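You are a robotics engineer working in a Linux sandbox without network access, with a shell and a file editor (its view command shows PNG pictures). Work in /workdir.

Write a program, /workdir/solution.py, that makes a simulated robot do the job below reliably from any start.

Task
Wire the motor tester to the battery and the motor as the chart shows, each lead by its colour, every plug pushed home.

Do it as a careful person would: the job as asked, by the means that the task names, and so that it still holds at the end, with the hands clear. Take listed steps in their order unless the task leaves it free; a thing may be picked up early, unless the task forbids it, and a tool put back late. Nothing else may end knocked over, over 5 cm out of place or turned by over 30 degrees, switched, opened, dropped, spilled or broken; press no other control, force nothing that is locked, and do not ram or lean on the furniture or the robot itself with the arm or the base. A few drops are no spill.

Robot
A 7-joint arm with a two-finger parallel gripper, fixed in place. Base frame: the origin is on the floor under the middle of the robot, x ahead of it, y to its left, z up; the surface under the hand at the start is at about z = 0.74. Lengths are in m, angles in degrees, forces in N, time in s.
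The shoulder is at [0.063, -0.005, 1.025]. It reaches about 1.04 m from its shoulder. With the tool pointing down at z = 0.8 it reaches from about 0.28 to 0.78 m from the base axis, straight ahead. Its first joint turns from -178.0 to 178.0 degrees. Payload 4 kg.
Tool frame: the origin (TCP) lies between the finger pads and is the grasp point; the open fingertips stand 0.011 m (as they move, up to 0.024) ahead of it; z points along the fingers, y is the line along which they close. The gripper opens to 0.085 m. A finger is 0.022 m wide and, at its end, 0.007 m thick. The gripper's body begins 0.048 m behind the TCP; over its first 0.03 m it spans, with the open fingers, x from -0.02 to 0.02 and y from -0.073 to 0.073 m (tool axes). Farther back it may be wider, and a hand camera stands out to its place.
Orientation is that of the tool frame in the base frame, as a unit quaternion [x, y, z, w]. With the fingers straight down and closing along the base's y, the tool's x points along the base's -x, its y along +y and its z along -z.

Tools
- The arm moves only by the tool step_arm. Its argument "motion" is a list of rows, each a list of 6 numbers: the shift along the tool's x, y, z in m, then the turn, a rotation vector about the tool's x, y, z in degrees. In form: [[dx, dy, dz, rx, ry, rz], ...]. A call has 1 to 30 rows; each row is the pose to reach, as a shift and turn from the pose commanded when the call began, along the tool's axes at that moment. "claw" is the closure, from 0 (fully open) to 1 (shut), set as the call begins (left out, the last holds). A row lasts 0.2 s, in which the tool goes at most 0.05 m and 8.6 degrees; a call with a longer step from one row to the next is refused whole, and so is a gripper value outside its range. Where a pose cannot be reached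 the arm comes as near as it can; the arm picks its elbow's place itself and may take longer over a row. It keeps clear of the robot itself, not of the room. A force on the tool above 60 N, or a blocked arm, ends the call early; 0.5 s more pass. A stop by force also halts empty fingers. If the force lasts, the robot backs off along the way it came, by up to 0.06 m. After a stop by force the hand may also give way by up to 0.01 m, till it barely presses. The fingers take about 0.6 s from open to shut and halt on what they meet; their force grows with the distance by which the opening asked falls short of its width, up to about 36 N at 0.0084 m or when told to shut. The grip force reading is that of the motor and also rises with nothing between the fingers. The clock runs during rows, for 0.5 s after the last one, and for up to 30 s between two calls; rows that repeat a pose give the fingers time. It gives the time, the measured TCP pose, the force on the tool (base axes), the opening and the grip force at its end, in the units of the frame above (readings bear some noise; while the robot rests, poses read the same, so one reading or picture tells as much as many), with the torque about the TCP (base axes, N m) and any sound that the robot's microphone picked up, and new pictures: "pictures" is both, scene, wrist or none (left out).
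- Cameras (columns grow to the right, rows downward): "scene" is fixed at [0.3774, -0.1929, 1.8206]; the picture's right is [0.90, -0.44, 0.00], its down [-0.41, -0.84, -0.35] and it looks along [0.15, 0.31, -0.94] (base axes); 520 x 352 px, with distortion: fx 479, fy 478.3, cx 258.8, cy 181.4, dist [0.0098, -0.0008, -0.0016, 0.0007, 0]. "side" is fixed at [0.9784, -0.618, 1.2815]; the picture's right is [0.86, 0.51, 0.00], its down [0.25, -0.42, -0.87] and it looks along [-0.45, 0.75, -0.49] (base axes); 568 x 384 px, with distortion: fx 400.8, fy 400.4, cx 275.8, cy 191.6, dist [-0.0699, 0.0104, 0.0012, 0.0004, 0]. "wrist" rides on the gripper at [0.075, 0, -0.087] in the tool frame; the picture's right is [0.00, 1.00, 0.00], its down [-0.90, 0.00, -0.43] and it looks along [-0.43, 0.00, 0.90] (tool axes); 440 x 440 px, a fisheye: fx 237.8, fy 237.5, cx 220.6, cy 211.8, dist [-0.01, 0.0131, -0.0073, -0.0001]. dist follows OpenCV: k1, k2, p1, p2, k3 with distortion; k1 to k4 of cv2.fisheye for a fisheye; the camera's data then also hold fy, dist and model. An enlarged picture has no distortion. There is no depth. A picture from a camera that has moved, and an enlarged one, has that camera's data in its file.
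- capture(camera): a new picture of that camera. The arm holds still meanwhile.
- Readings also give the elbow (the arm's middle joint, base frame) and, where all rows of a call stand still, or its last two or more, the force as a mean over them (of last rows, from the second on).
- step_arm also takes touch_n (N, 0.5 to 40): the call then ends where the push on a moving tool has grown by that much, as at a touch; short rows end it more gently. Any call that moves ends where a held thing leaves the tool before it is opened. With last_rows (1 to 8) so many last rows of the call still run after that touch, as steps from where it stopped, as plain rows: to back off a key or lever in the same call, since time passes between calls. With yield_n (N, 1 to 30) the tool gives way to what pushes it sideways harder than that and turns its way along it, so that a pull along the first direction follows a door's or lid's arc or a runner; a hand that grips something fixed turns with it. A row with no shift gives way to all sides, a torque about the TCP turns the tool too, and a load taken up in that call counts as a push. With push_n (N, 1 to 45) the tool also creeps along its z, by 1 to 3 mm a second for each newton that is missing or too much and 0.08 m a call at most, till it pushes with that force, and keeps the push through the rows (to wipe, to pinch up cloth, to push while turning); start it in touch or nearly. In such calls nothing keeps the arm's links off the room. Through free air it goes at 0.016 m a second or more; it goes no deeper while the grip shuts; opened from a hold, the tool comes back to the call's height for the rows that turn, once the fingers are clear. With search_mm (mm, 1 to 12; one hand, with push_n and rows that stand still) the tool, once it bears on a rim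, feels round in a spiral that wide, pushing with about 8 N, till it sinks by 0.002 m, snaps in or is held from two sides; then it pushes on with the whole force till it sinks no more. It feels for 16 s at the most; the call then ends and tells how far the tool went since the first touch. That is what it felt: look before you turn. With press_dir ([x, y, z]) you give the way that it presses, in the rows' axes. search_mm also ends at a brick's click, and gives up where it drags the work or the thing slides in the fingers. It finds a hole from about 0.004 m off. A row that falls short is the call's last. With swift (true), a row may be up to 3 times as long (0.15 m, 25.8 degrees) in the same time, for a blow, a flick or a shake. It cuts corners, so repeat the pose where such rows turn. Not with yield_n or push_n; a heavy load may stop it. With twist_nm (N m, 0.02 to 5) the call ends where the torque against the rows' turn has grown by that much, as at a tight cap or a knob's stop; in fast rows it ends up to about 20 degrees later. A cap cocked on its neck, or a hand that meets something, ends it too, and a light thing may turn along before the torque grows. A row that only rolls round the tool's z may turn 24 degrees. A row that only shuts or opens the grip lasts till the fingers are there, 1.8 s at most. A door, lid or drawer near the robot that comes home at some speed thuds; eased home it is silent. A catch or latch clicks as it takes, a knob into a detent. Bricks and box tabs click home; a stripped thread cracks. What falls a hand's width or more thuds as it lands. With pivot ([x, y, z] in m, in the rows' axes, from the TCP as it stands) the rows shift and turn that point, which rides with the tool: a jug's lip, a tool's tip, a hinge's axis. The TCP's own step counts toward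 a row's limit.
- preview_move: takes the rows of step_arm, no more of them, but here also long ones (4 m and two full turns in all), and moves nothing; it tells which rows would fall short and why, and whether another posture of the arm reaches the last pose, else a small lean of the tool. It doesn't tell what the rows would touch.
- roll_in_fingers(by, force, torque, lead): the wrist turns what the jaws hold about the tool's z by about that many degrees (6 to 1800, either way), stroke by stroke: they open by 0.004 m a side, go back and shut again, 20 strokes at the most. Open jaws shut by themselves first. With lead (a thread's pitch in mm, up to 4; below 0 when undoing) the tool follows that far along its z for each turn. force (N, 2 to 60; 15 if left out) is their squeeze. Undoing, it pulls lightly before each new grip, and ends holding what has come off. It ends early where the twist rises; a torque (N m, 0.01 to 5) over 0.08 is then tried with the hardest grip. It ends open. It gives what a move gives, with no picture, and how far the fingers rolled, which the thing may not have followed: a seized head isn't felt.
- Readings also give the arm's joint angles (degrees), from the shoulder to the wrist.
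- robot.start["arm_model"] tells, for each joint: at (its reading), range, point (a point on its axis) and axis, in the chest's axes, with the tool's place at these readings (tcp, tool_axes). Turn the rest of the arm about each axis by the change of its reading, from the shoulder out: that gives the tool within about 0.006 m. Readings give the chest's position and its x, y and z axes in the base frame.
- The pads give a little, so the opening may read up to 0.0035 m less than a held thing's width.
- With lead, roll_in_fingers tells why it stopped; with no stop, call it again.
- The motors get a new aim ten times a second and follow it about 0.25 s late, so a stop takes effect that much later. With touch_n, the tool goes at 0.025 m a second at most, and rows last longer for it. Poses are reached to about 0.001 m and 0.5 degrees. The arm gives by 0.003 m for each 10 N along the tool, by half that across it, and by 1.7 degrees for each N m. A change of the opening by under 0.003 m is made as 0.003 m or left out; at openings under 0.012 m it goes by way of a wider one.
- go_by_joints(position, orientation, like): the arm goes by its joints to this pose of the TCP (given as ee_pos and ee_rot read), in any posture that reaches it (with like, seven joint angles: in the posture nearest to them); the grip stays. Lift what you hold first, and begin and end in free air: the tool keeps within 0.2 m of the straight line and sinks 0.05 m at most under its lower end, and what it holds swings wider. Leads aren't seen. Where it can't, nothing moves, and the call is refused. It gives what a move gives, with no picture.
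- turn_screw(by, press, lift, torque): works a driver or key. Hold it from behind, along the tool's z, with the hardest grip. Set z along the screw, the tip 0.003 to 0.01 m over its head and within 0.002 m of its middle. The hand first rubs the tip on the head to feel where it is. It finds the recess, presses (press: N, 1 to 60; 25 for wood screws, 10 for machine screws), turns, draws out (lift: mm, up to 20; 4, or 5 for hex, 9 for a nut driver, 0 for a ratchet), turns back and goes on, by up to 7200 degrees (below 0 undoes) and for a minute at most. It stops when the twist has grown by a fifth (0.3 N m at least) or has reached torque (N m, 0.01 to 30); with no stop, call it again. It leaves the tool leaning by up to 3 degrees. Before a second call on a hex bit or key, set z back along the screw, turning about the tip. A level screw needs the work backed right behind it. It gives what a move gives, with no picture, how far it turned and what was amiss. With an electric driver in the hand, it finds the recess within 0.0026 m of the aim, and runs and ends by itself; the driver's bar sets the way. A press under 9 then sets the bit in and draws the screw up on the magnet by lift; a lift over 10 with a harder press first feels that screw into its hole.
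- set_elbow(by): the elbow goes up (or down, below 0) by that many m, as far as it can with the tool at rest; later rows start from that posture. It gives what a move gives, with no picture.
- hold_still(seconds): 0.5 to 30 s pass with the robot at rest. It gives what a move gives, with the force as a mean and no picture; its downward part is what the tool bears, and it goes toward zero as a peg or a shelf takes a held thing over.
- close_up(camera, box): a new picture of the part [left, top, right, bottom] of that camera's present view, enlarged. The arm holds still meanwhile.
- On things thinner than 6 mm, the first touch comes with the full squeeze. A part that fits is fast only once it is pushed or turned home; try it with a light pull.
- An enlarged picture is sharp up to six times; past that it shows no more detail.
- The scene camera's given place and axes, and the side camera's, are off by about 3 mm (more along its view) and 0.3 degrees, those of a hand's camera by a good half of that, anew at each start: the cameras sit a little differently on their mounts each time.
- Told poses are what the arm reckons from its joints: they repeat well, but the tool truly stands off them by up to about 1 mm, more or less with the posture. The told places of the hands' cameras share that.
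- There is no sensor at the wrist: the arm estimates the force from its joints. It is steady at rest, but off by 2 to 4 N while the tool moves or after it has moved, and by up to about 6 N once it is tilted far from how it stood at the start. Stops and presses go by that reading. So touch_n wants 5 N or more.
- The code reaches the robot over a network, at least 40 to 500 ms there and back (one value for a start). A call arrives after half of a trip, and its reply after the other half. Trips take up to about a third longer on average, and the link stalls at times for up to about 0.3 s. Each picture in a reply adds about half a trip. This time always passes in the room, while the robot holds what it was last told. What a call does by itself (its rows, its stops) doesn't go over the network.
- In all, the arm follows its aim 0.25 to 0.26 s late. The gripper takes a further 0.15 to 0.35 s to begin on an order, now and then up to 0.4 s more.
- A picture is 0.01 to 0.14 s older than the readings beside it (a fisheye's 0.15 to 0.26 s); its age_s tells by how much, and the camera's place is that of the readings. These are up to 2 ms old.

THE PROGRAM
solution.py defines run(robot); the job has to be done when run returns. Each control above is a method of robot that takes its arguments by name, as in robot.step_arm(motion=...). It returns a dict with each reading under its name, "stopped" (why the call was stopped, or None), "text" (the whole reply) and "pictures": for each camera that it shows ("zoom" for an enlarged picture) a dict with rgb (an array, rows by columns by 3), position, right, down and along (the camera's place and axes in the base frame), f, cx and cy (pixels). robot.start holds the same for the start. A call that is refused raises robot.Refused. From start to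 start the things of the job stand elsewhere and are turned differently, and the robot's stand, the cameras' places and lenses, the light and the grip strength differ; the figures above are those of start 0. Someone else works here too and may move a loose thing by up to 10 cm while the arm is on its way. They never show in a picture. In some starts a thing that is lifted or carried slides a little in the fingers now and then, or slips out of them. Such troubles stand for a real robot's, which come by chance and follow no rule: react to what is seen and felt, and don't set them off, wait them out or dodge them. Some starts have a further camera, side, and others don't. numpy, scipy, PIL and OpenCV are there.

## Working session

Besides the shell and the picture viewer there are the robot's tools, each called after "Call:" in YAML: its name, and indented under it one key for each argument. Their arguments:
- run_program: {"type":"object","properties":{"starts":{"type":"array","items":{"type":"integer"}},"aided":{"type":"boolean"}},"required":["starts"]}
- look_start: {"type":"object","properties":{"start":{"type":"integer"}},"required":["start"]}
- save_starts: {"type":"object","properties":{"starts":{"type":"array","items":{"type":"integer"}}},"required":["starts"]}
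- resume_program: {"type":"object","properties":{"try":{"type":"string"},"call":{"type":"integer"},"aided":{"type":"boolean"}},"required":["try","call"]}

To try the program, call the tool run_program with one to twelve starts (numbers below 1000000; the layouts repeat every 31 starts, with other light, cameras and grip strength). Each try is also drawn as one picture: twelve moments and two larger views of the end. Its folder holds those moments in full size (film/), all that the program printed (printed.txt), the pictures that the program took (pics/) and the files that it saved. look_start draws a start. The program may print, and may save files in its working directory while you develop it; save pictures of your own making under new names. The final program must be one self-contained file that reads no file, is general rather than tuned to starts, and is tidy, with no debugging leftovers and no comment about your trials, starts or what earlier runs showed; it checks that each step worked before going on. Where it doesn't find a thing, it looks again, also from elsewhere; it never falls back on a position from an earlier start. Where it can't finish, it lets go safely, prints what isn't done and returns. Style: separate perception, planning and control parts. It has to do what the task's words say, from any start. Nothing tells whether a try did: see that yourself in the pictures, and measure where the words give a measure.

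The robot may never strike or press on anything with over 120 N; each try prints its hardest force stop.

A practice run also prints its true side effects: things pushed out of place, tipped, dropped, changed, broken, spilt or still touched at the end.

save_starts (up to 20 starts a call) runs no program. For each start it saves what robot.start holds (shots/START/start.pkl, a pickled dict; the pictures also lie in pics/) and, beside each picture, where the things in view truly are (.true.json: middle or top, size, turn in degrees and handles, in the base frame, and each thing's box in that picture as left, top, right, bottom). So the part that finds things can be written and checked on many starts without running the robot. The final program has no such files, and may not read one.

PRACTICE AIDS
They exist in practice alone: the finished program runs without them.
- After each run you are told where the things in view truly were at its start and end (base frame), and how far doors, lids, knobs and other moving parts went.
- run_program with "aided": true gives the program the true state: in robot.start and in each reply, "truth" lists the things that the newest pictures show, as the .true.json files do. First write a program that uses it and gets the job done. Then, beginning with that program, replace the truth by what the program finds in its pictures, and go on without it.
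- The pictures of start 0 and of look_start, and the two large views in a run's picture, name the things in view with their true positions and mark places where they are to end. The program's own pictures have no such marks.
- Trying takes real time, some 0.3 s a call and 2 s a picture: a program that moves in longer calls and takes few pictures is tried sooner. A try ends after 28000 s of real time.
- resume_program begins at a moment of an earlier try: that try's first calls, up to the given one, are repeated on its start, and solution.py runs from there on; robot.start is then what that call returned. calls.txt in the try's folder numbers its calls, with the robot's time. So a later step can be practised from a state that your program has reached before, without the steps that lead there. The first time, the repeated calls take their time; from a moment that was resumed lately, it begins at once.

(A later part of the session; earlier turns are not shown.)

Call:
run_program:
  starts: [3000,3001,3002,3003,3004,3005,3006,3007,3008,3009,3010,3011]
  aided: false

```text
start 3000: the program ran to its end; ended at 706 s after 394 calls; force stops 0; side effects: none; picture: runs/046_start3000/film.png
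truly, at the start (base frame, m): black lead middle [0.409, 0.479, 0.743]; black plug middle [0.276, 0.576, 0.746], turned 81.0 degrees; black plug middle [0.542, 0.381, 0.746], turned 157.0 degrees; red lead middle [0.337, 0.395, 0.743]; red plug middle [0.231, 0.534, 0.746], turned -145.0 degrees; red plug middle [0.446, 0.259, 0.746], turned 43.0 degrees; blue lead middle [0.702, 0.175, 0.743]; blue plug middle [0.592, 0.282, 0.746], turned -135.0 degrees; blue plug middle [0.815, 0.072, 0.746], turned 47.0 degrees; yellow lead middle [0.496, 0.128, 0.743]; yellow plug middle [0.375, 0.222, 0.746], turned -129.0 degrees; yellow plug middle [0.617, 0.035, 0.746], turned -126.0 degrees; orange lead middle [0.612, 0.125, 0.743]; orange plug middle [0.545, 0.263, 0.746], turned 25.0 degrees; orange plug middle [0.674, -0.015, 0.746], turned -159.0 degrees
truly, at the end (base frame, m): black lead middle [0.542, 0.412, 0.805]; black plug middle [0.528, 0.496, 0.78], turned 30.0 degrees; black plug middle [0.572, 0.375, 0.774], turned -40.0 degrees; red lead middle [0.464, 0.459, 0.803]; red plug middle [0.447, 0.577, 0.78], turned -15.0 degrees; red plug middle [0.547, 0.4, 0.774], turned 24.0 degrees; blue lead middle [0.621, 0.229, 0.765]; blue plug middle [0.605, 0.342, 0.774], turned 34.0 degrees; blue plug middle [0.735, 0.212, 0.774], turned -44.0 degrees; yellow lead middle [0.643, 0.204, 0.767]; yellow plug middle [0.63, 0.317, 0.774], turned -56.0 degrees; yellow plug middle [0.76, 0.187, 0.774], turned -25.0 degrees; orange lead middle [0.672, 0.183, 0.767]; orange plug middle [0.655, 0.293, 0.774], turned -45.0 degrees; orange plug middle [0.785, 0.163, 0.774], turned -48.0 degrees; wiring chart middle [0.764, 0.511, 0.873], turned -45.0 degrees

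start 3001: the program ran to its end; ended at 973 s after 550 calls; force stops 0; side effects: none; picture: runs/046_start3001/film.png
truly, at the start (base frame, m): black lead middle [0.403, 0.351, 0.743]; black plug middle [0.264, 0.44, 0.746], turned 84.0 degrees; black plug middle [0.542, 0.262, 0.746], turned 160.0 degrees; red lead middle [0.34, 0.179, 0.743]; red plug middle [0.227, 0.313, 0.746], turned -142.0 degrees; red plug middle [0.456, 0.049, 0.746], turned 46.0 degrees; blue lead middle [0.706, 0.105, 0.743]; blue plug middle [0.598, 0.213, 0.746], turned 49.0 degrees; blue plug middle [0.817, -0.001, 0.746], turned 165.0 degrees; yellow lead middle [0.498, 0.002, 0.743]; yellow plug middle [0.421, 0.134, 0.746], turned -150.0 degrees; yellow plug middle [0.576, -0.13, 0.746], turned -147.0 degrees; orange lead middle [0.639, -0.019, 0.743]; orange plug middle [0.528, 0.087, 0.746], turned 46.0 degrees; orange plug middle [0.746, -0.127, 0.746], turned -138.0 degrees
truly, at the end (base frame, m): black lead middle [0.477, 0.303, 0.816]; black plug middle [0.492, 0.39, 0.78], turned 75.0 degrees; black plug middle [0.537, 0.269, 0.774], turned -45.0 degrees; red lead middle [0.429, 0.353, 0.803]; red plug middle [0.412, 0.471, 0.78], turned -15.0 degrees; red plug middle [0.512, 0.294, 0.774], turned -17.0 degrees; blue lead middle [0.583, 0.124, 0.766]; blue plug middle [0.57, 0.236, 0.774], turned 135.0 degrees; blue plug middle [0.7, 0.106, 0.774], turned 122.0 degrees; yellow lead middle [0.608, 0.098, 0.769]; yellow plug middle [0.595, 0.211, 0.774], turned 139.0 degrees; yellow plug middle [0.725, 0.081, 0.774], turned 2.0 degrees; orange lead middle [0.634, 0.072, 0.767]; orange plug middle [0.619, 0.187, 0.774], turned -113.0 degrees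; orange plug middle [0.749, 0.057, 0.774], turned -20.0 degrees; wiring chart middle [0.681, 0.498, 0.873], turned -50.0 degrees

start 3002: the program ran to its end; ended at 812 s after 389 calls; force stops 0; side effects: none; picture: runs/046_start3002/film.png
truly, at the start (base frame, m): black lead middle [0.414, 0.536, 0.743]; black plug middle [0.3, 0.656, 0.746], turned 70.0 degrees; black plug middle [0.527, 0.416, 0.746], turned 146.0 degrees; red lead middle [0.338, 0.367, 0.743]; red plug middle [0.245, 0.515, 0.746], turned -150.0 degrees; red plug middle [0.435, 0.221, 0.746], turned 38.0 degrees; blue lead middle [0.755, 0.163, 0.743]; blue plug middle [0.626, 0.246, 0.746], turned -124.0 degrees; blue plug middle [0.886, 0.084, 0.746], turned 59.0 degrees; yellow lead middle [0.566, 0.191, 0.743]; yellow plug middle [0.459, 0.3, 0.746], turned -136.0 degrees; yellow plug middle [0.674, 0.083, 0.746], turned -135.0 degrees; orange lead middle [0.621, 0.076, 0.743]; orange plug middle [0.509, 0.18, 0.746], turned 46.0 degrees; orange plug middle [0.73, -0.032, 0.746], turned -138.0 degrees
truly, at the end (base frame, m): black lead middle [0.506, 0.403, 0.815]; black plug middle [0.528, 0.496, 0.78], turned 120.0 degrees; black plug middle [0.572, 0.375, 0.774], turned -45.0 degrees; red lead middle [0.464, 0.459, 0.801]; red plug middle [0.447, 0.577, 0.78], turned -16.0 degrees; red plug middle [0.547, 0.4, 0.774], turned 116.0 degrees; blue lead middle [0.621, 0.23, 0.764]; blue plug middle [0.605, 0.342, 0.774], turned 149.0 degrees; blue plug middle [0.735, 0.212, 0.774], turned -40.0 degrees; yellow lead middle [0.644, 0.205, 0.766]; yellow plug middle [0.63, 0.317, 0.774], turned 145.0 degrees; yellow plug middle [0.76, 0.187, 0.774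], turned -41.0 degrees; orange lead middle [0.669, 0.178, 0.768]; orange plug middle [0.655, 0.293, 0.774], turned 93.0 degrees; orange plug middle [0.785, 0.163, 0.774], turned -1.0 degrees; wiring chart middle [0.756, 0.551, 0.873], turned -57.0 degrees

start 3003: the program ran to its end; ended at 788 s after 437 calls; force stops 0; side effects: none; picture: runs/046_start3003/film.png
truly, at the start (base frame, m): black lead middle [0.465, 0.475, 0.743]; black plug middle [0.383, 0.616, 0.746], turned 37.0 degrees; black plug middle [0.57, 0.344, 0.746], turned -163.0 degrees; red lead middle [0.378, 0.312, 0.743]; red plug middle [0.279, 0.456, 0.746], turned -148.0 degrees; red plug middle [0.481, 0.171, 0.746], turned 45.0 degrees; blue lead middle [0.744, 0.199, 0.743]; blue plug middle [0.638, 0.31, 0.746], turned -137.0 degrees; blue plug middle [0.853, 0.093, 0.746], turned 45.0 degrees; yellow lead middle [0.595, 0.163, 0.743]; yellow plug middle [0.469, 0.249, 0.746], turned -125.0 degrees; yellow plug middle [0.722, 0.077, 0.746], turned -124.0 degrees; orange lead middle [0.511, 0.151, 0.747]; orange plug middle [0.374, 0.221, 0.746], turned 67.0 degrees; orange plug middle [0.642, 0.072, 0.746], turned 109.0 degrees
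truly, at the end (base frame, m): black lead middle [0.497, 0.4, 0.788]; black plug middle [0.527, 0.496, 0.78], turned -14.0 degrees; black plug middle [0.572, 0.375, 0.774], turned -49.0 degrees; red lead middle [0.464, 0.459, 0.8]; red plug middle [0.447, 0.577, 0.78], turned -15.0 degrees; red plug middle [0.547, 0.4, 0.774], turned 133.0 degrees; blue lead middle [0.619, 0.231, 0.765]; blue plug middle [0.605, 0.342, 0.774], turned 159.0 degrees; blue plug middle [0.735, 0.212, 0.774], turned -45.0 degrees; yellow lead middle [0.643, 0.204, 0.768]; yellow plug middle [0.63, 0.317, 0.774], turned 162.0 degrees; yellow plug middle [0.76, 0.187, 0.774], turned 45.0 degrees; orange lead middle [0.669, 0.178, 0.771]; orange plug middle [0.655, 0.293, 0.774], turned 152.0 degrees; orange plug middle [0.785, 0.163, 0.774], turned -39.0 degrees

start 3004: the program ran to its end; ended at 1199 s after 638 calls; force stops 0; side effects: none; picture: runs/046_start3004/film.png
truly, at the start (base frame, m): black lead middle [0.531, 0.069, 0.744]; black plug middle [0.557, 0.231, 0.746], turned 11.0 degrees; black plug middle [0.522, -0.097, 0.746], turned 154.0 degrees; red lead middle [0.482, 0.081, 0.743]; red plug middle [0.481, 0.256, 0.746], turned 178.0 degrees; red plug middle [0.489, -0.094, 0.746], turned 6.0 degrees; blue lead middle [0.498, -0.349, 0.743]; blue plug middle [0.505, -0.196, 0.746], turned 177.0 degrees; blue plug middle [0.497, -0.502, 0.746], turned -1.0 degrees; yellow lead middle [0.404, -0.247, 0.743]; yellow plug middle [0.393, -0.094, 0.746], turned -176.0 degrees; yellow plug middle [0.416, -0.4, 0.746], turned -174.0 degrees; orange lead middle [0.431, -0.317, 0.743]; orange plug middle [0.418, -0.164, 0.746], turned 4.0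 degrees; orange plug middle [0.439, -0.47, 0.746], turned -180.0 degrees; wiring chart middle [0.764, -0.036, 0.873], turned -80.0 degrees
truly, at the end (base frame, m): black lead middle [0.493, -0.021, 0.801]; black plug middle [0.574, 0.028, 0.78], turned -57.0 degrees; black plug middle [0.52, -0.089, 0.774], turned -73.0 degrees; red lead middle [0.505, 0.051, 0.811]; red plug middle [0.574, 0.142, 0.78], turned 120.0 degrees; red plug middle [0.52, -0.054, 0.774], turned -155.0 degrees; blue lead middle [0.451, -0.228, 0.766]; blue plug middle [0.52, -0.136, 0.774], turned -90.0 degrees; blue plug middle [0.52, -0.32, 0.774], turned 156.0 degrees; yellow lead middle [0.449, -0.26, 0.77]; yellow plug middle [0.52, -0.171, 0.774], turned 90.0 degrees; yellow plug middle [0.52, -0.355, 0.774], turned 73.0 degrees; orange lead middle [0.45, -0.298, 0.769]; orange plug middle [0.52, -0.206, 0.774], turned 102.0 degrees; orange plug middle [0.52, -0.39, 0.774], turned -72.0 degrees; wiring chart middle [0.764, -0.036, 0.873], turned -80.0 degrees

start 3005: the program ran to its end; ended at 880 s after 465 calls; force stops 0; side effects: none; picture: runs/046_start3005/film.png
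truly, at the start (base frame, m): black lead middle [0.532, 0.162, 0.757]; black plug middle [0.575, 0.316, 0.746], turned -122.0 degrees; black plug middle [0.495, -0.002, 0.746], turned 118.0 degrees; red lead middle [0.329, 0.069, 0.743]; red plug middle [0.343, 0.243, 0.746], turned 173.0 degrees; red plug middle [0.319, -0.106, 0.746], turned 1.0 degrees; blue lead middle [0.339, -0.146, 0.743]; blue plug middle [0.393, -0.002, 0.746], turned 159.0 degrees; blue plug middle [0.291, -0.291, 0.746], turned -19.0 degrees; yellow lead middle [0.466, -0.195, 0.743]; yellow plug middle [0.442, -0.044, 0.746], turned -172.0 degrees; yellow plug middle [0.491, -0.347, 0.746], turned -169.0 degrees; orange lead middle [0.411, -0.279, 0.743]; orange plug middle [0.434, -0.128, 0.746], turned -10.0 degrees; orange plug middle [0.383, -0.43, 0.746], turned 166.0 degrees
truly, at the end (base frame, m): black lead middle [0.482, 0.077, 0.788]; black plug middle [0.574, 0.128, 0.78], turned 29.0 degrees; black plug middle [0.52, 0.011, 0.774], turned -90.0 degrees; red lead middle [0.502, 0.146, 0.801]; red plug middle [0.574, 0.242, 0.78], turned -61.0 degrees; red plug middle [0.52, 0.046, 0.774], turned 86.0 degrees; blue lead middle [0.45, -0.126, 0.771]; blue plug middle [0.52, -0.036, 0.774], turned -115.0 degrees; blue plug middle [0.52, -0.22, 0.774], turned -8.0 degrees; yellow lead middle [0.45, -0.161, 0.765]; yellow plug middle [0.52, -0.071, 0.774], turned 140.0 degrees; yellow plug middle [0.52, -0.255, 0.774], turned 81.0 degrees; orange lead middle [0.451, -0.197, 0.77]; orange plug middle [0.52, -0.106, 0.774], turned -36.0 degrees; orange plug middle [0.52, -0.29, 0.774], turned 115.0 degrees; wiring chart middle [0.756, -0.056, 0.873], turned -81.0 degrees

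start 3006: the program ran to its end; ended at 964 s after 511 calls; force stops 0; side effects: none; picture: runs/046_start3006/film.png
truly, at the start (base frame, m): black lead middle [0.292, 0.365, 0.743]; black plug middle [0.216, 0.511, 0.746], turned 54.0 degrees; black plug middle [0.368, 0.218, 0.746], turned 131.0 degrees; red lead middle [0.38, 0.416, 0.743]; red plug middle [0.306, 0.573, 0.746], turned 52.0 degrees; red plug middle [0.466, 0.262, 0.746], turned 78.0 degrees; blue lead middle [0.667, 0.071, 0.743]; blue plug middle [0.556, 0.176, 0.746], turned -134.0 degrees; blue plug middle [0.782, -0.03, 0.746], turned 48.0 degrees; yellow lead middle [0.477, 0.073, 0.743]; yellow plug middle [0.34, 0.14, 0.746], turned -116.0 degrees; yellow plug middle [0.615, 0.006, 0.746], turned 178.0 degrees; orange lead middle [0.562, 0.058, 0.743]; orange plug middle [0.447, 0.158, 0.746], turned 48.0 degrees; orange plug middle [0.674, -0.047, 0.746], turned -180.0 degrees
truly, at the end (base frame, m): black lead middle [0.444, 0.338, 0.804]; black plug middle [0.457, 0.426, 0.78], turned 12.0 degrees; black plug middle [0.501, 0.305, 0.774], turned -158.0 degrees; red lead middle [0.386, 0.387, 0.791]; red plug middle [0.376, 0.506, 0.78], turned -15.0 degrees; red plug middle [0.477, 0.33, 0.774], turned 135.0 degrees; blue lead middle [0.55, 0.159, 0.764]; blue plug middle [0.535, 0.271, 0.774], turned -3.0 degrees; blue plug middle [0.665, 0.141, 0.774], turned 102.0 degrees; yellow lead middle [0.573, 0.134, 0.769]; yellow plug middle [0.559, 0.247, 0.774], turned 173.0 degrees; yellow plug middle [0.689, 0.117, 0.774], turned -24.0 degrees; orange lead middle [0.599, 0.108, 0.766]; orange plug middle [0.584, 0.222, 0.774], turned 175.0 degrees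; orange plug middle [0.714, 0.092, 0.774], turned -69.0 degrees; wiring chart middle [0.636, 0.522, 0.873], turned -52.0 degrees
The black plug for the battery: something is in the fingers' way.
The black plug for the battery: something is in the fingers' way.
The black plug for the battery: something is in the fingers' way.
The black plug for the battery: something is in the fingers' way.
The black plug for the battery: something is in the fingers' way.
The black plug for the battery: something is in the fingers' way.

start 3007: the program ran to its end; ended at 1558 s after 902 calls; force stops 2, the hardest at 61 N; side effects: none; picture: runs/046_start3007/film.png
truly, at the start (base frame, m): black lead middle [0.402, 0.378, 0.743]; black plug middle [0.297, 0.506, 0.746], turned 66.0 degrees; black plug middle [0.506, 0.25, 0.746], turned 142.0 degrees; red lead middle [0.311, 0.317, 0.743]; red plug middle [0.2, 0.451, 0.746], turned -143.0 degrees; red plug middle [0.426, 0.185, 0.746], turned 46.0 degrees; blue lead middle [0.682, 0.088, 0.743]; blue plug middle [0.55, 0.166, 0.746], turned -128.0 degrees; blue plug middle [0.812, 0.009, 0.746], turned 64.0 degrees; yellow lead middle [0.629, 0.018, 0.743]; yellow plug middle [0.515, 0.119, 0.746], turned -133.0 degrees; yellow plug middle [0.744, -0.084, 0.746], turned -131.0 degrees; orange lead middle [0.769, -0.009, 0.743]; orange plug middle [0.676, 0.113, 0.746], turned -109.0 degrees; orange plug middle [0.861, -0.131, 0.746], turned -148.0 degrees
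truly, at the end (base frame, m): black lead middle [0.471, 0.303, 0.814]; black plug middle [0.492, 0.39, 0.78], turned 120.0 degrees; black plug middle [0.537, 0.269, 0.774], turned -45.0 degrees; red lead middle [0.429, 0.353, 0.803]; red plug middle [0.411, 0.471, 0.78], turned -15.0 degrees; red plug middle [0.512, 0.294, 0.774], turned -22.0 degrees; blue lead middle [0.586, 0.123, 0.763]; blue plug middle [0.57, 0.236, 0.774], turned 150.0 degrees; blue plug middle [0.7, 0.106, 0.774], turned -46.0 degrees; yellow lead middle [0.608, 0.098, 0.77]; yellow plug middle [0.595, 0.211, 0.774], turned 167.0 degrees; yellow plug middle [0.725, 0.081, 0.774], turned 73.0 degrees; orange lead middle [0.636, 0.072, 0.766]; orange plug middle [0.619, 0.187, 0.774], turned 135.0 degrees; orange plug middle [0.75, 0.057, 0.774], turned 135.0 degrees; wiring chart middle [0.734, 0.379, 0.873], turned -40.0 degrees
The black plug for the tester: something is in the fingers' way.
The black plug for the tester: something is in the fingers' way.
The black plug for the tester: the lead is caught on something.
The black plug for the tester: the lead is caught on something.

start 3008: the program ran to its end; ended at 841 s after 472 calls; force stops 0; side effects: none; picture: runs/046_start3008/film.png
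truly, at the start (base frame, m): black lead middle [0.262, 0.449, 0.743]; black plug middle [0.147, 0.568, 0.746], turned 71.0 degrees; black plug middle [0.376, 0.33, 0.746], turned 147.0 degrees; red lead middle [0.2, 0.314, 0.743]; red plug middle [0.079, 0.44, 0.746], turned -138.0 degrees; red plug middle [0.325, 0.191, 0.746], turned 49.0 degrees; blue lead middle [0.597, 0.13, 0.746]; blue plug middle [0.497, 0.245, 0.746], turned -133.0 degrees; blue plug middle [0.704, 0.022, 0.746], turned 48.0 degrees; yellow lead middle [0.547, 0.188, 0.744]; yellow plug middle [0.426, 0.281, 0.746], turned -112.0 degrees; yellow plug middle [0.669, 0.098, 0.746], turned 4.0 degrees; orange lead middle [0.416, 0.198, 0.743]; orange plug middle [0.276, 0.258, 0.746], turned 66.0 degrees; orange plug middle [0.555, 0.134, 0.746], turned -118.0 degrees
truly, at the end (base frame, m): black lead middle [0.371, 0.408, 0.792]; black plug middle [0.386, 0.496, 0.78], turned -15.0 degrees; black plug middle [0.431, 0.375, 0.774], turned -25.0 degrees; red lead middle [0.323, 0.459, 0.803]; red plug middle [0.305, 0.577, 0.78], turned -13.0 degrees; red plug middle [0.406, 0.4, 0.774], turned -46.0 degrees; blue lead middle [0.479, 0.229, 0.771]; blue plug middle [0.464, 0.342, 0.774], turned 135.0 degrees; blue plug middle [0.594, 0.212, 0.774], turned 134.0 degrees; yellow lead middle [0.503, 0.206, 0.764]; yellow plug middle [0.489, 0.317, 0.774], turned -78.0 degrees; yellow plug middle [0.619, 0.187, 0.774], turned -52.0 degrees; orange lead middle [0.53, 0.177, 0.77]; orange plug middle [0.513, 0.293, 0.774], turned -45.0 degrees; orange plug middle [0.643, 0.163, 0.774], turned -45.0 degrees; wiring chart middle [0.664, 0.486, 0.873], turned -44.0 degrees

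start 3009: the program ran to its end; ended at 675 s after 386 calls; force stops 0; side effects: none; picture: runs/046_start3009/film.png
truly, at the start (base frame, m): black lead middle [0.29, 0.532, 0.743]; black plug middle [0.204, 0.673, 0.746], turned 58.0 degrees; black plug middle [0.376, 0.392, 0.746], turned 135.0 degrees; red lead middle [0.258, 0.319, 0.743]; red plug middle [0.146, 0.453, 0.746], turned -142.0 degrees; red plug middle [0.374, 0.187, 0.746], turned 46.0 degrees; blue lead middle [0.654, 0.195, 0.743]; blue plug middle [0.53, 0.285, 0.746], turned -127.0 degrees; blue plug middle [0.781, 0.109, 0.746], turned 55.0 degrees; yellow lead middle [0.406, 0.186, 0.743]; yellow plug middle [0.307, 0.303, 0.746], turned -140.0 degrees; yellow plug middle [0.505, 0.07, 0.746], turned -138.0 degrees; orange lead middle [0.369, 0.137, 0.743]; orange plug middle [0.257, 0.241, 0.746], turned 46.0 degrees; orange plug middle [0.478, 0.029, 0.746], turned -138.0 degrees
truly, at the end (base frame, m): black lead middle [0.406, 0.442, 0.794]; black plug middle [0.421, 0.532, 0.78], turned -16.0 degrees; black plug middle [0.466, 0.411, 0.774], turned -7.0 degrees; red lead middle [0.358, 0.494, 0.805]; red plug middle [0.341, 0.612, 0.78], turned -15.0 degrees; red plug middle [0.441, 0.436, 0.774], turned -35.0 degrees; blue lead middle [0.515, 0.265, 0.764]; blue plug middle [0.499, 0.378, 0.774], turned -59.0 degrees; blue plug middle [0.629, 0.248, 0.774], turned -42.0 degrees; yellow lead middle [0.538, 0.24, 0.766]; yellow plug middle [0.524, 0.353, 0.774], turned -103.0 degrees; yellow plug middle [0.654, 0.223, 0.774], turned -1.0 degrees; orange lead middle [0.563, 0.214, 0.768]; orange plug middle [0.549, 0.328, 0.774], turned 150.0 degrees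; orange plug middle [0.679, 0.198, 0.774], turned 59.0 degrees; wiring chart middle [0.572, 0.637, 0.873], turned -52.0 degrees

start 3010: the program ran to its end; ended at 727 s after 435 calls; force stops 0; side effects: none; picture: runs/046_start3010/film.png
truly, at the start (base frame, m): black lead middle [0.32, 0.588, 0.743]; black plug middle [0.244, 0.734, 0.746], turned 48.0 degrees; black plug middle [0.418, 0.454, 0.746], turned -163.0 degrees; red lead middle [0.211, 0.433, 0.743]; red plug middle [0.115, 0.579, 0.746], turned -149.0 degrees; red plug middle [0.312, 0.29, 0.746], turned 39.0 degrees; blue lead middle [0.475, 0.176, 0.743]; blue plug middle [0.395, 0.307, 0.746], turned -149.0 degrees; blue plug middle [0.559, 0.048, 0.746], turned 33.0 degrees; yellow lead middle [0.69, 0.17, 0.743]; yellow plug middle [0.591, 0.286, 0.746], turned -140.0 degrees; yellow plug middle [0.79, 0.054, 0.746], turned -139.0 degrees; orange lead middle [0.486, 0.095, 0.743]; orange plug middle [0.397, 0.221, 0.746], turned 108.0 degrees; orange plug middle [0.597, -0.01, 0.746], turned 84.0 degrees
truly, at the end (base frame, m): black lead middle [0.398, 0.439, 0.798]; black plug middle [0.421, 0.532, 0.78], turned -15.0 degrees; black plug middle [0.466, 0.411, 0.774], turned 53.0 degrees; red lead middle [0.358, 0.494, 0.802]; red plug middle [0.341, 0.612, 0.78], turned -15.0 degrees; red plug middle [0.441, 0.436, 0.774], turned -36.0 degrees; blue lead middle [0.514, 0.265, 0.768]; blue plug middle [0.499, 0.378, 0.774], turned -63.0 degrees; blue plug middle [0.629, 0.248, 0.774], turned 78.0 degrees; yellow lead middle [0.542, 0.234, 0.768]; yellow plug middle [0.524, 0.353, 0.774], turned 96.0 degrees; yellow plug middle [0.654, 0.223, 0.774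], turned -59.0 degrees; orange lead middle [0.561, 0.211, 0.769]; orange plug middle [0.549, 0.328, 0.774], turned -56.0 degrees; orange plug middle [0.679, 0.198, 0.774], turned 17.0 degrees; wiring chart middle [0.613, 0.552, 0.873], turned -42.0 degrees

start 3011: the program ran to its end; ended at 694 s after 412 calls; force stops 0; side effects: none; picture: runs/046_start3011/film.png
truly, at the start (base frame, m): black lead middle [0.431, 0.499, 0.743]; black plug middle [0.323, 0.624, 0.746], turned 68.0 degrees; black plug middle [0.538, 0.374, 0.746], turned 144.0 degrees; red lead middle [0.347, 0.369, 0.743]; red plug middle [0.23, 0.499, 0.746], turned -140.0 degrees; red plug middle [0.468, 0.242, 0.746], turned 48.0 degrees; blue lead middle [0.705, 0.133, 0.743]; blue plug middle [0.597, 0.241, 0.746], turned -136.0 degrees; blue plug middle [0.817, 0.029, 0.746], turned 47.0 degrees; yellow lead middle [0.695, 0.1, 0.743]; yellow plug middle [0.588, 0.209, 0.746], turned -136.0 degrees; yellow plug middle [0.803, -0.008, 0.746], turned -135.0 degrees; orange lead middle [0.584, 0.089, 0.743]; orange plug middle [0.452, 0.167, 0.746], turned 59.0 degrees; orange plug middle [0.713, 0.007, 0.746], turned -125.0 degrees
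truly, at the end (base frame, m): black lead middle [0.503, 0.401, 0.805]; black plug middle [0.527, 0.496, 0.78], turned 168.0 degrees; black plug middle [0.572, 0.375, 0.774], turned 175.0 degrees; red lead middle [0.464, 0.459, 0.803]; red plug middle [0.447, 0.577, 0.78], turned -15.0 degrees; red plug middle [0.547, 0.4, 0.774], turned -27.0 degrees; blue lead middle [0.621, 0.23, 0.764]; blue plug middle [0.605, 0.342, 0.774], turned -127.0 degrees; blue plug middle [0.735, 0.212, 0.774], turned -39.0 degrees; yellow lead middle [0.644, 0.205, 0.766]; yellow plug middle [0.63, 0.317, 0.774], turned -56.0 degrees; yellow plug middle [0.76, 0.187, 0.774], turned 119.0 degrees; orange lead middle [0.669, 0.178, 0.768]; orange plug middle [0.655, 0.293, 0.774], turned -176.0 degrees; orange plug middle [0.785, 0.163, 0.774], turned -9.0 degrees; wiring chart middle [0.804, 0.511, 0.873], turned -38.0 degrees
```

View /workdir/runs/046_start3007/film.png

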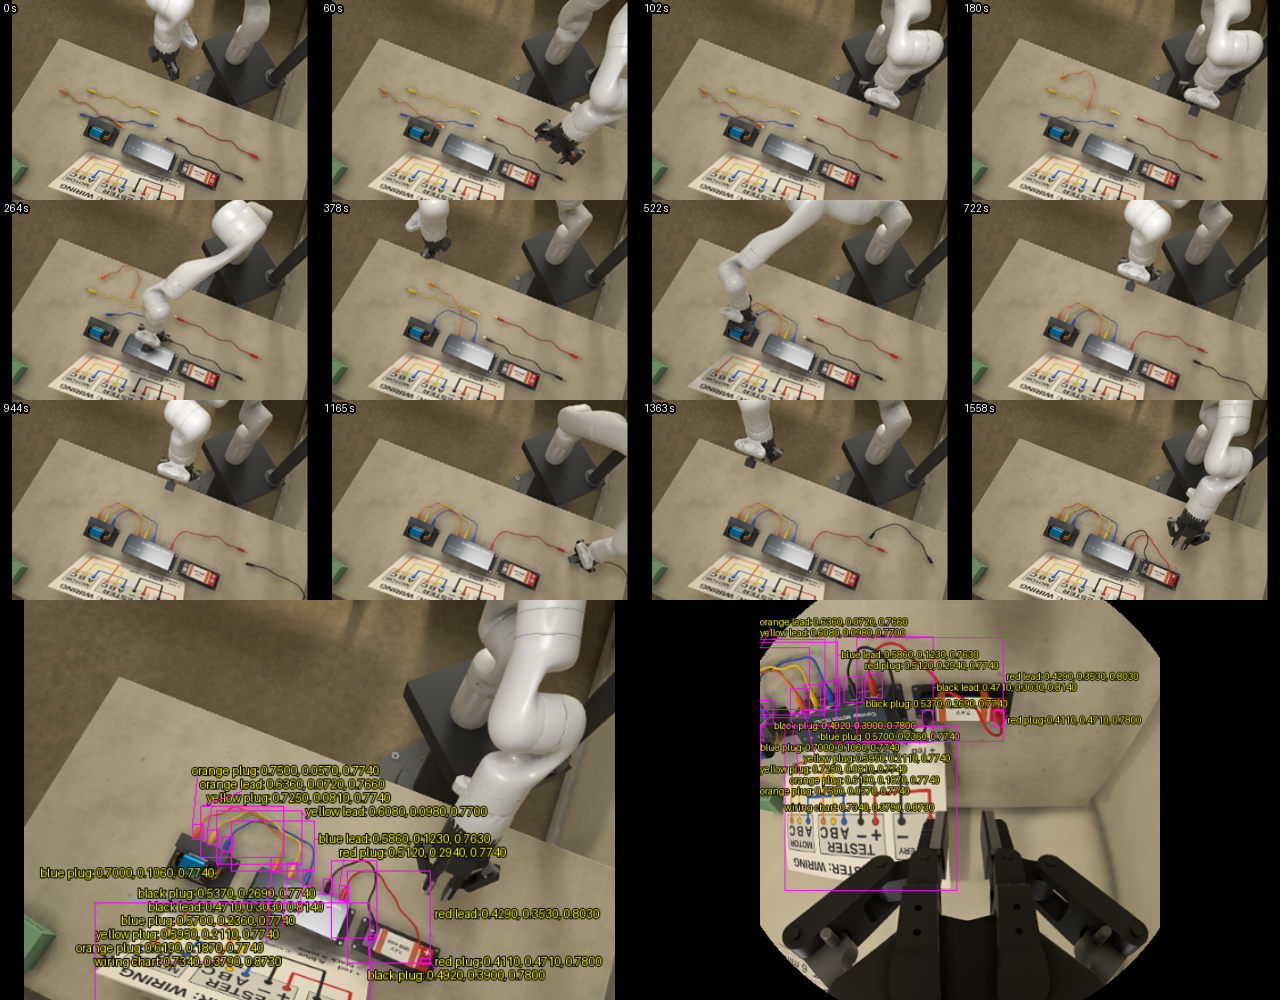

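```bash
cd /workdir; ls runs/046_start3007 | head; ls runs/046_start3007/pics | wc -l; head -5 runs/046_start3007/calls.txt; grep -n -i -E "stop|force" runs/046_start3007/calls.txt | head -40
```

```text
calls.txt
film
film.png
pics
printed.txt
solution.py
678
1 2.0 s go_by_joints
2 3.3 s hold_still
3 3.5 s close_up
4 3.9 s close_up
5 4.3 s close_up
```

```bash
cd /workdir && awk '$2>560 && $2<1400' runs/046_start3007/calls.txt | awk '{printf "%s:%s:%s ", $1,$2,substr($4,1,4)} END{print ""}' | fold -w 220; ls runs/046_start3007/film; ls runs/046_start3007/pics | sed -n '1,4p;300,304p'; cat runs/046_start3007/pics/$(ls runs/046_start3007/pics | grep json | sed -n 200p); cat dev/harness.py; cat tmp/ov.py
```

```text
303:561.5:step 304:562.8:step 305:564.3:step 306:566.5:step 307:570.6:go_b 308:571.9:hold 309:572.1:clos 310:572.5:clos 311:572.8:clos 312:573.1:clos 313:578.0:go_b 314:579.3:hold 315:579.5:clos 316:579.8:clos 317:580.2:
clos 318:580.5:clos 319:585.8:go_b 320:587.0:hold 321:587.3:clos 322:587.6:clos 323:588.0:clos 324:588.3:clos 325:593.0:go_b 326:594.9:step 327:596.1:hold 328:596.4:clos 329:598.0:step 330:599.2:hold 331:599.5:clos 332:6
01.2:step 333:602.8:step 334:604.7:step 335:606.0:step 336:614.1:step 337:616.9:step 338:618.2:step 339:619.3:step 340:623.4:step 341:624.8:step 342:626.3:step 343:628.3:step 344:630.6:go_b 345:631.9:hold 346:632.1:clos 
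347:632.4:clos 348:632.8:clos 349:633.1:clos 350:638.0:go_b 351:639.2:hold 352:639.5:clos 353:639.9:clos 354:640.2:clos 355:640.6:clos 356:645.9:go_b 357:647.1:hold 358:647.4:clos 359:648.0:clos 360:648.3:clos 361:648.6:
clos 362:656.9:go_b 363:658.9:step 364:660.1:hold 365:660.3:clos 366:661.9:step 367:663.2:hold 368:663.4:clos 369:664.8:step 370:666.3:step 371:668.2:step 372:669.6:step 373:685.4:step 374:686.7:step 375:688.3:step 376:6
90.6:step 377:697.2:go_b 378:698.4:hold 379:698.7:clos 380:699.0:clos 381:699.4:clos 382:699.7:clos 383:704.6:go_b 384:705.8:hold 385:706.0:clos 386:706.4:clos 387:706.7:clos 388:707.0:clos 389:712.4:go_b 390:713.6:hold 
391:713.9:clos 392:714.2:clos 393:714.6:clos 394:714.9:clos 395:719.4:go_b 396:720.7:hold 397:720.9:clos 398:721.2:clos 399:721.6:clos 400:721.9:clos 401:728.0:go_b 402:729.9:step 403:731.1:hold 404:731.4:clos 405:733.0:
step 406:734.3:hold 407:734.5:clos 408:735.8:step 409:737.4:step 410:738.8:step 411:740.3:step 412:742.1:step 413:746.9:go_b 414:748.2:hold 415:748.4:clos 416:748.7:clos 417:749.1:clos 418:749.4:clos 419:754.3:go_b 420:7
55.5:hold 421:755.7:clos 422:756.0:clos 423:756.4:clos 424:756.7:clos 425:762.1:go_b 426:763.3:hold 427:763.5:clos 428:763.9:clos 429:764.2:clos 430:764.5:clos 431:769.1:go_b 432:770.4:hold 433:770.6:clos 434:771.0:clos 
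435:771.4:clos 436:771.7:clos 437:777.6:go_b 438:779.5:step 439:780.8:hold 440:781.0:clos 441:782.7:step 442:783.9:hold 443:784.1:clos 444:785.5:step 445:787.0:step 446:788.9:step 447:790.4:step 448:794.8:step 449:796.0:
step 450:800.0:step 451:801.6:step 452:803.1:step 453:805.4:step 454:810.4:go_b 455:811.7:hold 456:811.9:clos 457:812.2:clos 458:812.6:clos 459:812.9:clos 460:817.7:go_b 461:819.0:hold 462:819.3:clos 463:819.7:clos 464:8
20.0:clos 465:820.3:clos 466:825.6:go_b 467:826.9:hold 468:827.1:clos 469:827.5:clos 470:827.8:clos 471:828.2:clos 472:832.9:go_b 473:834.1:hold 474:834.3:clos 475:834.6:clos 476:835.0:clos 477:835.3:clos 478:840.9:go_b 
479:842.9:step 480:844.1:hold 481:844.3:clos 482:846.0:step 483:847.2:hold 484:847.5:clos 485:848.9:step 486:850.4:step 487:852.6:step 488:853.9:step 489:858.2:step 490:859.6:step 491:860.7:step 492:862.1:step 493:863.6:
step 494:865.6:step 495:870.7:go_b 496:871.9:hold 497:872.2:clos 498:872.5:clos 499:872.8:clos 500:873.2:clos 501:878.0:go_b 502:879.3:hold 503:879.5:clos 504:879.9:clos 505:880.2:clos 506:880.6:clos 507:885.9:go_b 508:8
87.1:hold 509:887.4:clos 510:887.7:clos 511:888.1:clos 512:888.4:clos 513:892.9:go_b 514:894.2:hold 515:894.4:clos 516:894.7:clos 517:895.0:clos 518:895.4:clos 519:901.0:go_b 520:902.9:step 521:904.1:hold 522:904.4:clos 
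523:906.1:step 524:907.3:hold 525:907.5:clos 526:909.4:step 527:910.8:step 528:912.9:step 529:914.5:step 530:916.3:step 531:921.3:go_b 532:922.5:hold 533:922.8:clos 534:923.1:clos 535:923.5:clos 536:923.8:clos 537:928.7:
go_b 538:929.9:hold 539:930.1:clos 540:930.4:clos 541:930.8:clos 542:931.1:clos 543:936.5:go_b 544:937.7:hold 545:937.9:clos 546:938.2:clos 547:938.6:clos 548:938.9:clos 549:943.6:go_b 550:944.8:hold 551:945.0:clos 552:9
45.4:clos 553:945.7:clos 554:946.1:clos 555:951.8:go_b 556:953.7:step 557:954.9:hold 558:955.2:clos 559:956.9:step 560:958.1:hold 561:958.3:clos 562:959.6:step 563:961.2:step 564:963.3:step 565:964.6:step 566:968.8:step 
567:969.9:step 568:973.8:step 569:975.1:step 570:976.6:step 571:978.9:step 572:983.9:go_b 573:985.1:hold 574:985.4:clos 575:985.7:clos 576:986.0:clos 577:986.4:clos 578:991.3:go_b 579:992.5:hold 580:992.8:clos 581:993.1:
clos 582:993.4:clos 583:993.8:clos 584:999.1:go_b 585:1000.4:hold 586:1000.6:clos 587:1001.0:clos 588:1001.4:clos 589:1001.7:clos 590:1006.2:go_b 591:1007.5:hold 592:1007.7:clos 593:1008.0:clos 594:1008.3:clos 595:1008.7
:clos 596:1013.7:go_b 597:1015.6:step 598:1016.9:hold 599:1017.1:clos 600:1018.8:step 601:1020.0:hold 602:1020.2:clos 603:1022.3:step 604:1023.9:step 605:1026.0:step 606:1027.3:step 607:1030.2:step 608:1032.1:step 609:10
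33.9:step 610:1035.2:step 611:1036.9:step 612:1038.9:step 613:1043.8:go_b 614:1045.0:hold 615:1045.2:clos 616:1045.6:clos 617:1046.0:clos 618:1046.3:clos 619:1051.1:go_b 620:1052.4:hold 621:1052.6:clos 622:1052.9:clos 62
3:1053.3:clos 624:1053.6:clos 625:1059.0:go_b 626:1060.2:hold 627:1060.4:clos 628:1060.7:clos 629:1061.1:clos 630:1061.4:clos 631:1065.9:go_b 632:1067.1:hold 633:1067.3:clos 634:1067.7:clos 635:1068.1:clos 636:1068.5:clo
s 637:1073.9:go_b 638:1075.8:step 639:1077.1:hold 640:1077.3:clos 641:1079.0:step 642:1080.2:hold 643:1080.4:clos 644:1081.7:step 645:1083.2:step 646:1085.2:step 647:1086.5:step 648:1094.0:step 649:1095.4:step 650:1096.9
:step 651:1099.1:step 652:1103.8:go_b 653:1105.0:hold 654:1105.2:clos 655:1105.6:clos 656:1106.0:clos 657:1106.3:clos 658:1111.1:go_b 659:1112.4:hold 660:1112.6:clos 661:1113.0:clos 662:1113.3:clos 663:1113.7:clos 664:11
19.0:go_b 665:1120.2:hold 666:1120.5:clos 667:1120.8:clos 668:1121.2:clos 669:1121.5:clos 670:1126.0:go_b 671:1127.3:hold 672:1127.6:clos 673:1127.9:clos 674:1128.2:clos 675:1128.6:clos 676:1136.4:go_b 677:1138.3:step 67
8:1139.6:hold 679:1139.8:clos 680:1141.4:step 681:1142.7:hold 682:1142.9:clos 683:1144.7:step 684:1146.2:step 685:1148.2:step 686:1149.5:step 687:1157.2:step 688:1158.3:step 689:1165.5:step 690:1166.8:step 691:1168.3:ste
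p 692:1170.5:step 693:1177.0:go_b 694:1178.8:step 695:1180.0:hold 696:1180.2:clos 697:1182.2:step 698:1183.4:go_b 699:1185.2:step 700:1186.4:hold 701:1186.6:clos 702:1188.6:step 703:1190.5:go_b 704:1192.3:step 705:1193.5
:hold 706:1193.7:clos 707:1194.8:step 708:1196.3:step 709:1198.0:step 710:1202.1:go_b 711:1203.3:hold 712:1203.5:clos 713:1203.8:clos 714:1204.2:clos 715:1204.5:clos 716:1209.3:go_b 717:1210.6:hold 718:1210.9:clos 719:12
11.2:clos 720:1211.5:clos 721:1211.9:clos 722:1217.2:go_b 723:1218.5:hold 724:1218.7:clos 725:1219.1:clos 726:1219.4:clos 727:1219.8:clos 728:1224.3:go_b 729:1225.6:hold 730:1225.8:clos 731:1226.2:clos 732:1226.5:clos 73
3:1226.9:clos 734:1234.6:go_b 735:1236.5:step 736:1237.8:hold 737:1238.0:clos 738:1239.6:step 739:1240.8:hold 740:1241.0:clos 741:1242.9:step 742:1244.4:step 743:1246.4:step 744:1248.0:step 745:1255.6:step 746:1256.7:ste
p 747:1263.8:step 748:1265.0:step 749:1266.5:step 750:1268.7:step 751:1275.1:go_b 752:1276.9:step 753:1278.1:hold 754:1278.3:clos 755:1280.3:step 756:1281.6:go_b 757:1283.3:step 758:1284.6:hold 759:1284.8:clos 760:1286.8
:step 761:1288.5:go_b 762:1290.3:step 763:1291.5:hold 764:1291.7:clos 765:1292.8:step 766:1294.3:step 767:1295.9:step 768:1300.0:go_b 769:1301.2:hold 770:1301.4:clos 771:1301.8:clos 772:1302.2:clos 773:1302.5:clos 774:13
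07.3:go_b 775:1308.5:hold 776:1308.8:clos 777:1309.2:clos 778:1309.5:clos 779:1309.9:clos 780:1315.2:go_b 781:1316.4:hold 782:1316.7:clos 783:1317.0:clos 784:1317.3:clos 785:1317.7:clos 786:1323.3:go_b 787:1325.2:step 78
8:1326.5:hold 789:1326.7:clos 790:1328.4:step 791:1329.6:hold 792:1329.8:clos 793:1331.7:step 794:1333.3:step 795:1335.2:step 796:1336.5:step 797:1346.8:step 798:1348.1:step 799:1349.6:step 800:1351.8:step 801:1355.7:go_
b 802:1357.0:hold 803:1357.2:clos 804:1357.6:clos 805:1357.9:clos 806:1358.3:clos 807:1363.3:go_b 808:1364.6:hold 809:1364.8:clos 810:1365.2:clos 811:1365.5:clos 812:1365.9:clos 813:1371.3:go_b 814:1372.5:hold 815:1372.8
:clos 816:1373.1:clos 817:1373.4:clos 818:1373.8:clos 819:1379.1:go_b 820:1381.0:step 821:1382.2:hold 822:1382.5:clos 823:1384.3:step 824:1385.5:hold 825:1385.7:clos 826:1387.6:step 827:1389.2:step 828:1391.3:step 829:13
92.7:step 
00_0s.png
01_60s.png
02_102s.png
03_180s.png
04_264s.png
05_378s.png
06_522s.png
07_722s.png
08_944s.png
09_1165s.png
10_1363s.png
11_1558s.png
000_scene.json
000_scene.png
000_side.json
000_side.png
462_zoom.png
465_zoom.json
465_zoom.png
466_zoom.json
466_zoom.png
{"position": [0.0519, 0.6544, 0.9551], "right": [0.939, 0.3436, -0.0196], "down": [0.3199, -0.8505, 0.4177], "along": [0.1269, -0.3985, -0.9084], "f": 783.1, "cx": 75.4, "cy": 425.2, "age_s": 0.231}
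# ---------------- dev harness (never part of the final file) ----------------
import pickle, inspect, time as _time, traceback
LOG = []
NOTE = {'ev': []}
def ev(*a):
    NOTE['ev'].append('[%s|%.0f|p%d] ' % (NOTE.get('calls'), NOTE.get('clock', 0), len(LOG)) + ' '.join(str(np.round(x, 2).tolist()) if isinstance(x, (float, np.ndarray)) else str(x) for x in a))
_close_up = Arm.close_up
def _logged_close_up(self, point, radius):
    view = _close_up(self, point, radius)
    stack = [f.function for f in inspect.stack(0)[1:6] if not f.function.startswith(('<', '_'))]
    LOG.append(dict(jpg=cv2.imencode('.png', view.rgb)[1], position=view.pose.p, right=view.pose.R[:, 0], down=view.pose.R[:, 1], along=view.pose.R[:, 2],
                    f=view.focal[0], cx=view.centre[0], cy=view.centre[1], tag=stack[0], stack=stack, tp=self.pose.p, tR=self.pose.R, q=self.joints,
                    width=self.width, call=NOTE.get('calls', 0), point=np.array(point), what=NOTE.get('what'), held=NOTE.get('held')))
    return view
Arm.close_up = _logged_close_up
def _wrap(owner, name, after, before=None):
    f = owner[name] if isinstance(owner, dict) else getattr(owner, name)
    def _g(*a, **k):
        if before: before(*a, **k)
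        try: out = f(*a, **k)
        except Trouble as t:
            if name in ('attempt', 'mend', 'untangle', 'measure_bench', 'read_wiring'): ev('TROUBLE', t)
            raise
        if after: after(out, *a, **k)
        return out
    if isinstance(owner, dict): owner[name] = _g
    else: setattr(owner, name, _g)
def _loc(p): return (NOTE['frame'].local(p) * 1e3).round().astype(int).tolist()
def _pl(p): return '(%s h%.0f p%.0f m%.2f)' % (_loc(p.middle), wrap(heading_of(p.axis) - heading_of(NOTE['frame'].R[:, 0])), p.pitch, p.match)
def _bench(out, job):
    NOTE['frame'] = job.bench.frame
    ev('calib', job.arm.calibration.joints, job.arm.calibration.camera.p * 1e3)
def _refined(out, *a):
    NOTE['poses'] = {k: tuple(v) for k, v in out[0].items()}; NOTE['calib'] = (out[1].joints, tuple(out[1].camera)); ev('views', dict(out[2]))
def _attempt(job, index, tidy):
    NOTE['what'] = (job.bench.wiring[index], index, set(job.bench.seated)); ev('== attempt', job.bench.wiring[index], index)
def _pushed(out, arm, plug, force, search_mm=0):
    seat = JOB[0].bench.sockets[NOTE['what'][1]].seat; at = arm.pose.then(plug); tip = at.apply([PIN_LENGTH, 0, 0])
    fr = Pose(seat.at(PIN_LENGTH), at.R)
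    ev('push', search_mm, 'tip', fr.local(tip) * 1e3, 'ang %.1f' % math.degrees(math.acos(min(1, at.R[:, 0] @ seat.axis))), arm.heard, '|', '' if 'it sank' in (arm.stopped or '') else arm.stopped, 'w %.1f' % (arm.width * 1e3), NOTE['q'])
def _leads(out, job, needed):
    NOTE.setdefault('surveys', []).append((len(LOG), len(out[1])))
    ev('survey', len(out[1]), *['%s:%s' % (c[:3], ','.join('%s%s' % (_loc(l.ends[k])[:2], '' if l.shows(k) else '?') for k in l.loose).replace(' ', '')) for c, l in out[0].items() if c in needed])
def _took(t, job, *a):
    if t is None: return ev('take', None)
    ev('take tilt %d open %.0f sink %.1f cost %.0f turn %.0f end %.0f roll %.0f w %.1f' % (t.grip.tilt, t.grip.opening * 1e3, t.grip.sink * 1e3, t.cost, t.goal[3] - t.lying[3], wrap(t.goal[3] - job.bench.facing), t.goal[5], job.arm.width * 1e3), 'to', _loc(t.goal[:3]), NOTE['q'])
def _mend(job, index, out):
    NOTE['what'] = (job.bench.wiring[index], index, set(job.bench.seated)); ev('ODD regrip', index, out * 1e3)
JOB = []
_wrap(Job, '__init__', lambda out, job, r: JOB.append(job))
_wrap(Job, 'measure_bench', _bench)
_wrap(globals(), 'refine_devices', _refined)
def _out(out, s, c, seat):
    m = outline_match(s, [(c, SHOULDER)], (seat.front - (out or 0) * seat.axis)[None], seat.axis[None], (0.6, 1.2, 2))[0]
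    ev('out', c, _loc(seat.front)[0], 'm', float(m), None if out is None else out * 1e3)
_wrap(globals(), 'stand_out', _out)
_wrap(Job, 'read_wiring', lambda out, job: ev('wiring', ''.join(c[0] if c != 'black' else 'k' for c in job.bench.wiring), _loc(job.bench.chart.p)))
_wrap(Job, 'attempt', None, _attempt)
_wrap(Job, 'mend', None)
_wrap(Job, 'regrip', None, _mend)
_wrap(Job, 'untangle', None, lambda job, i: ev('ODD untangle', i))
_wrap(Job, 'survey', _leads)
_wrap(Job, 'inspect', lambda out, job, c, p, t: ev('inspect', 'plug' if p.is_plug else 'cable', _pl(out[0]), 'was', _loc(p.middle)))
_wrap(Job, 'take', _took)
_wrap(Job, 'put_back', None, lambda job, t: ev('ODD put back', job.arm.width * 1e3))
_wrap(Job, 'drag', None, lambda job, c, e, leads, s: ev('drag', c, _loc(leads[c].ends[e])))
_wrap(Job, 'grasp', lambda out, job, g, o, r: ev('down err', g.local(job.arm.pose.p) * 1e3))
_wrap(Arm, 'push', _pushed)
class _Robot:
    def __init__(s, r): s.r = r; s.start = r.start; s.Refused = r.Refused
    def __getattr__(s, name):
        f = getattr(s.r, name)
        def call(**kw):
            try: out = f(**kw)
            except s.r.Refused as e:
                ev('REFUSED', name, str(e)[:60], NOTE.get('q'), np.round(kw.get('like', 0)).astype(int).tolist()); raise
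            NOTE['calls'] = NOTE.get('calls', 0) + 1
            if name != 'close_up': NOTE.setdefault('log', []).append((NOTE['calls'], name, {k: (v if k != 'motion' else len(v)) for k, v in kw.items()}, out['text']))
            if 'clock' in out: NOTE['clock'] = out['clock']
            if 'joint angles' in out: NOTE['q'] = [round(a) for a in out['joint angles']]
            if 'push_n' not in kw:
                if out.get('stopped'): ev('STOP', name, out['stopped'][:120], out.get('contact_force'))
                for l in out['text'].splitlines():
                    if l.startswith('heard'): ev('HEARD', name, l)
            return out
        return call
_run = run
def run(robot):
    t = _time.process_time()
    try: _run(_Robot(robot))
    except Exception: ev(traceback.format_exc()[-1200:]); print(traceback.format_exc()[-300:])
    finally:
        if 'frame' in NOTE: NOTE['frame'] = tuple(NOTE['frame'])
        pickle.dump(dict(pics=LOG, note=NOTE), open('log.pkl', 'wb'))
        open('ev.txt', 'w').write('\n'.join(NOTE['ev']) + '\n')
        print('seated', len(JOB[0].bench.seated) if JOB and JOB[0].bench else None, 'cpu %.0f' % (_time.process_time() - t))
"""ov.py RUN START [first last]: the overlooks"""
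import sys; sys.path.insert(0,'/workdir')
from dev.off import *
run,s=int(sys.argv[1]),int(sys.argv[2]);lo,hi=(int(sys.argv[3]),int(sys.argv[4])) if len(sys.argv)>3 else (0,9999)
pics,note=load(run,s);fr=Pose(*note['frame']);ims=[]
for end,n in note['surveys']:
    if not lo<=end<=hi: continue
    can=None
    for k in range(n):
        t=[view(z) for z in pics[end-4*(k+1):end-4*k]]
        si=from_above(t,fr.shifted(fr.R@[-0.02,-0.11,0]),(0.45,0.22));im=img(si);m=(si.view.rgb!=1).any(axis=2)
        x=np.arange(im.shape[1])*0.0007-0.47;d=np.abs(x-fr.local(t[0].pose.p)[0])[None]+9*~m
        if can is None: can,best=im,d
        else: can[d<best]=im[d<best];best=np.minimum(best,d)
    ims.append(label(can,f'p{end}',470))
sheet(ims,4,'tmp/a.png')
```

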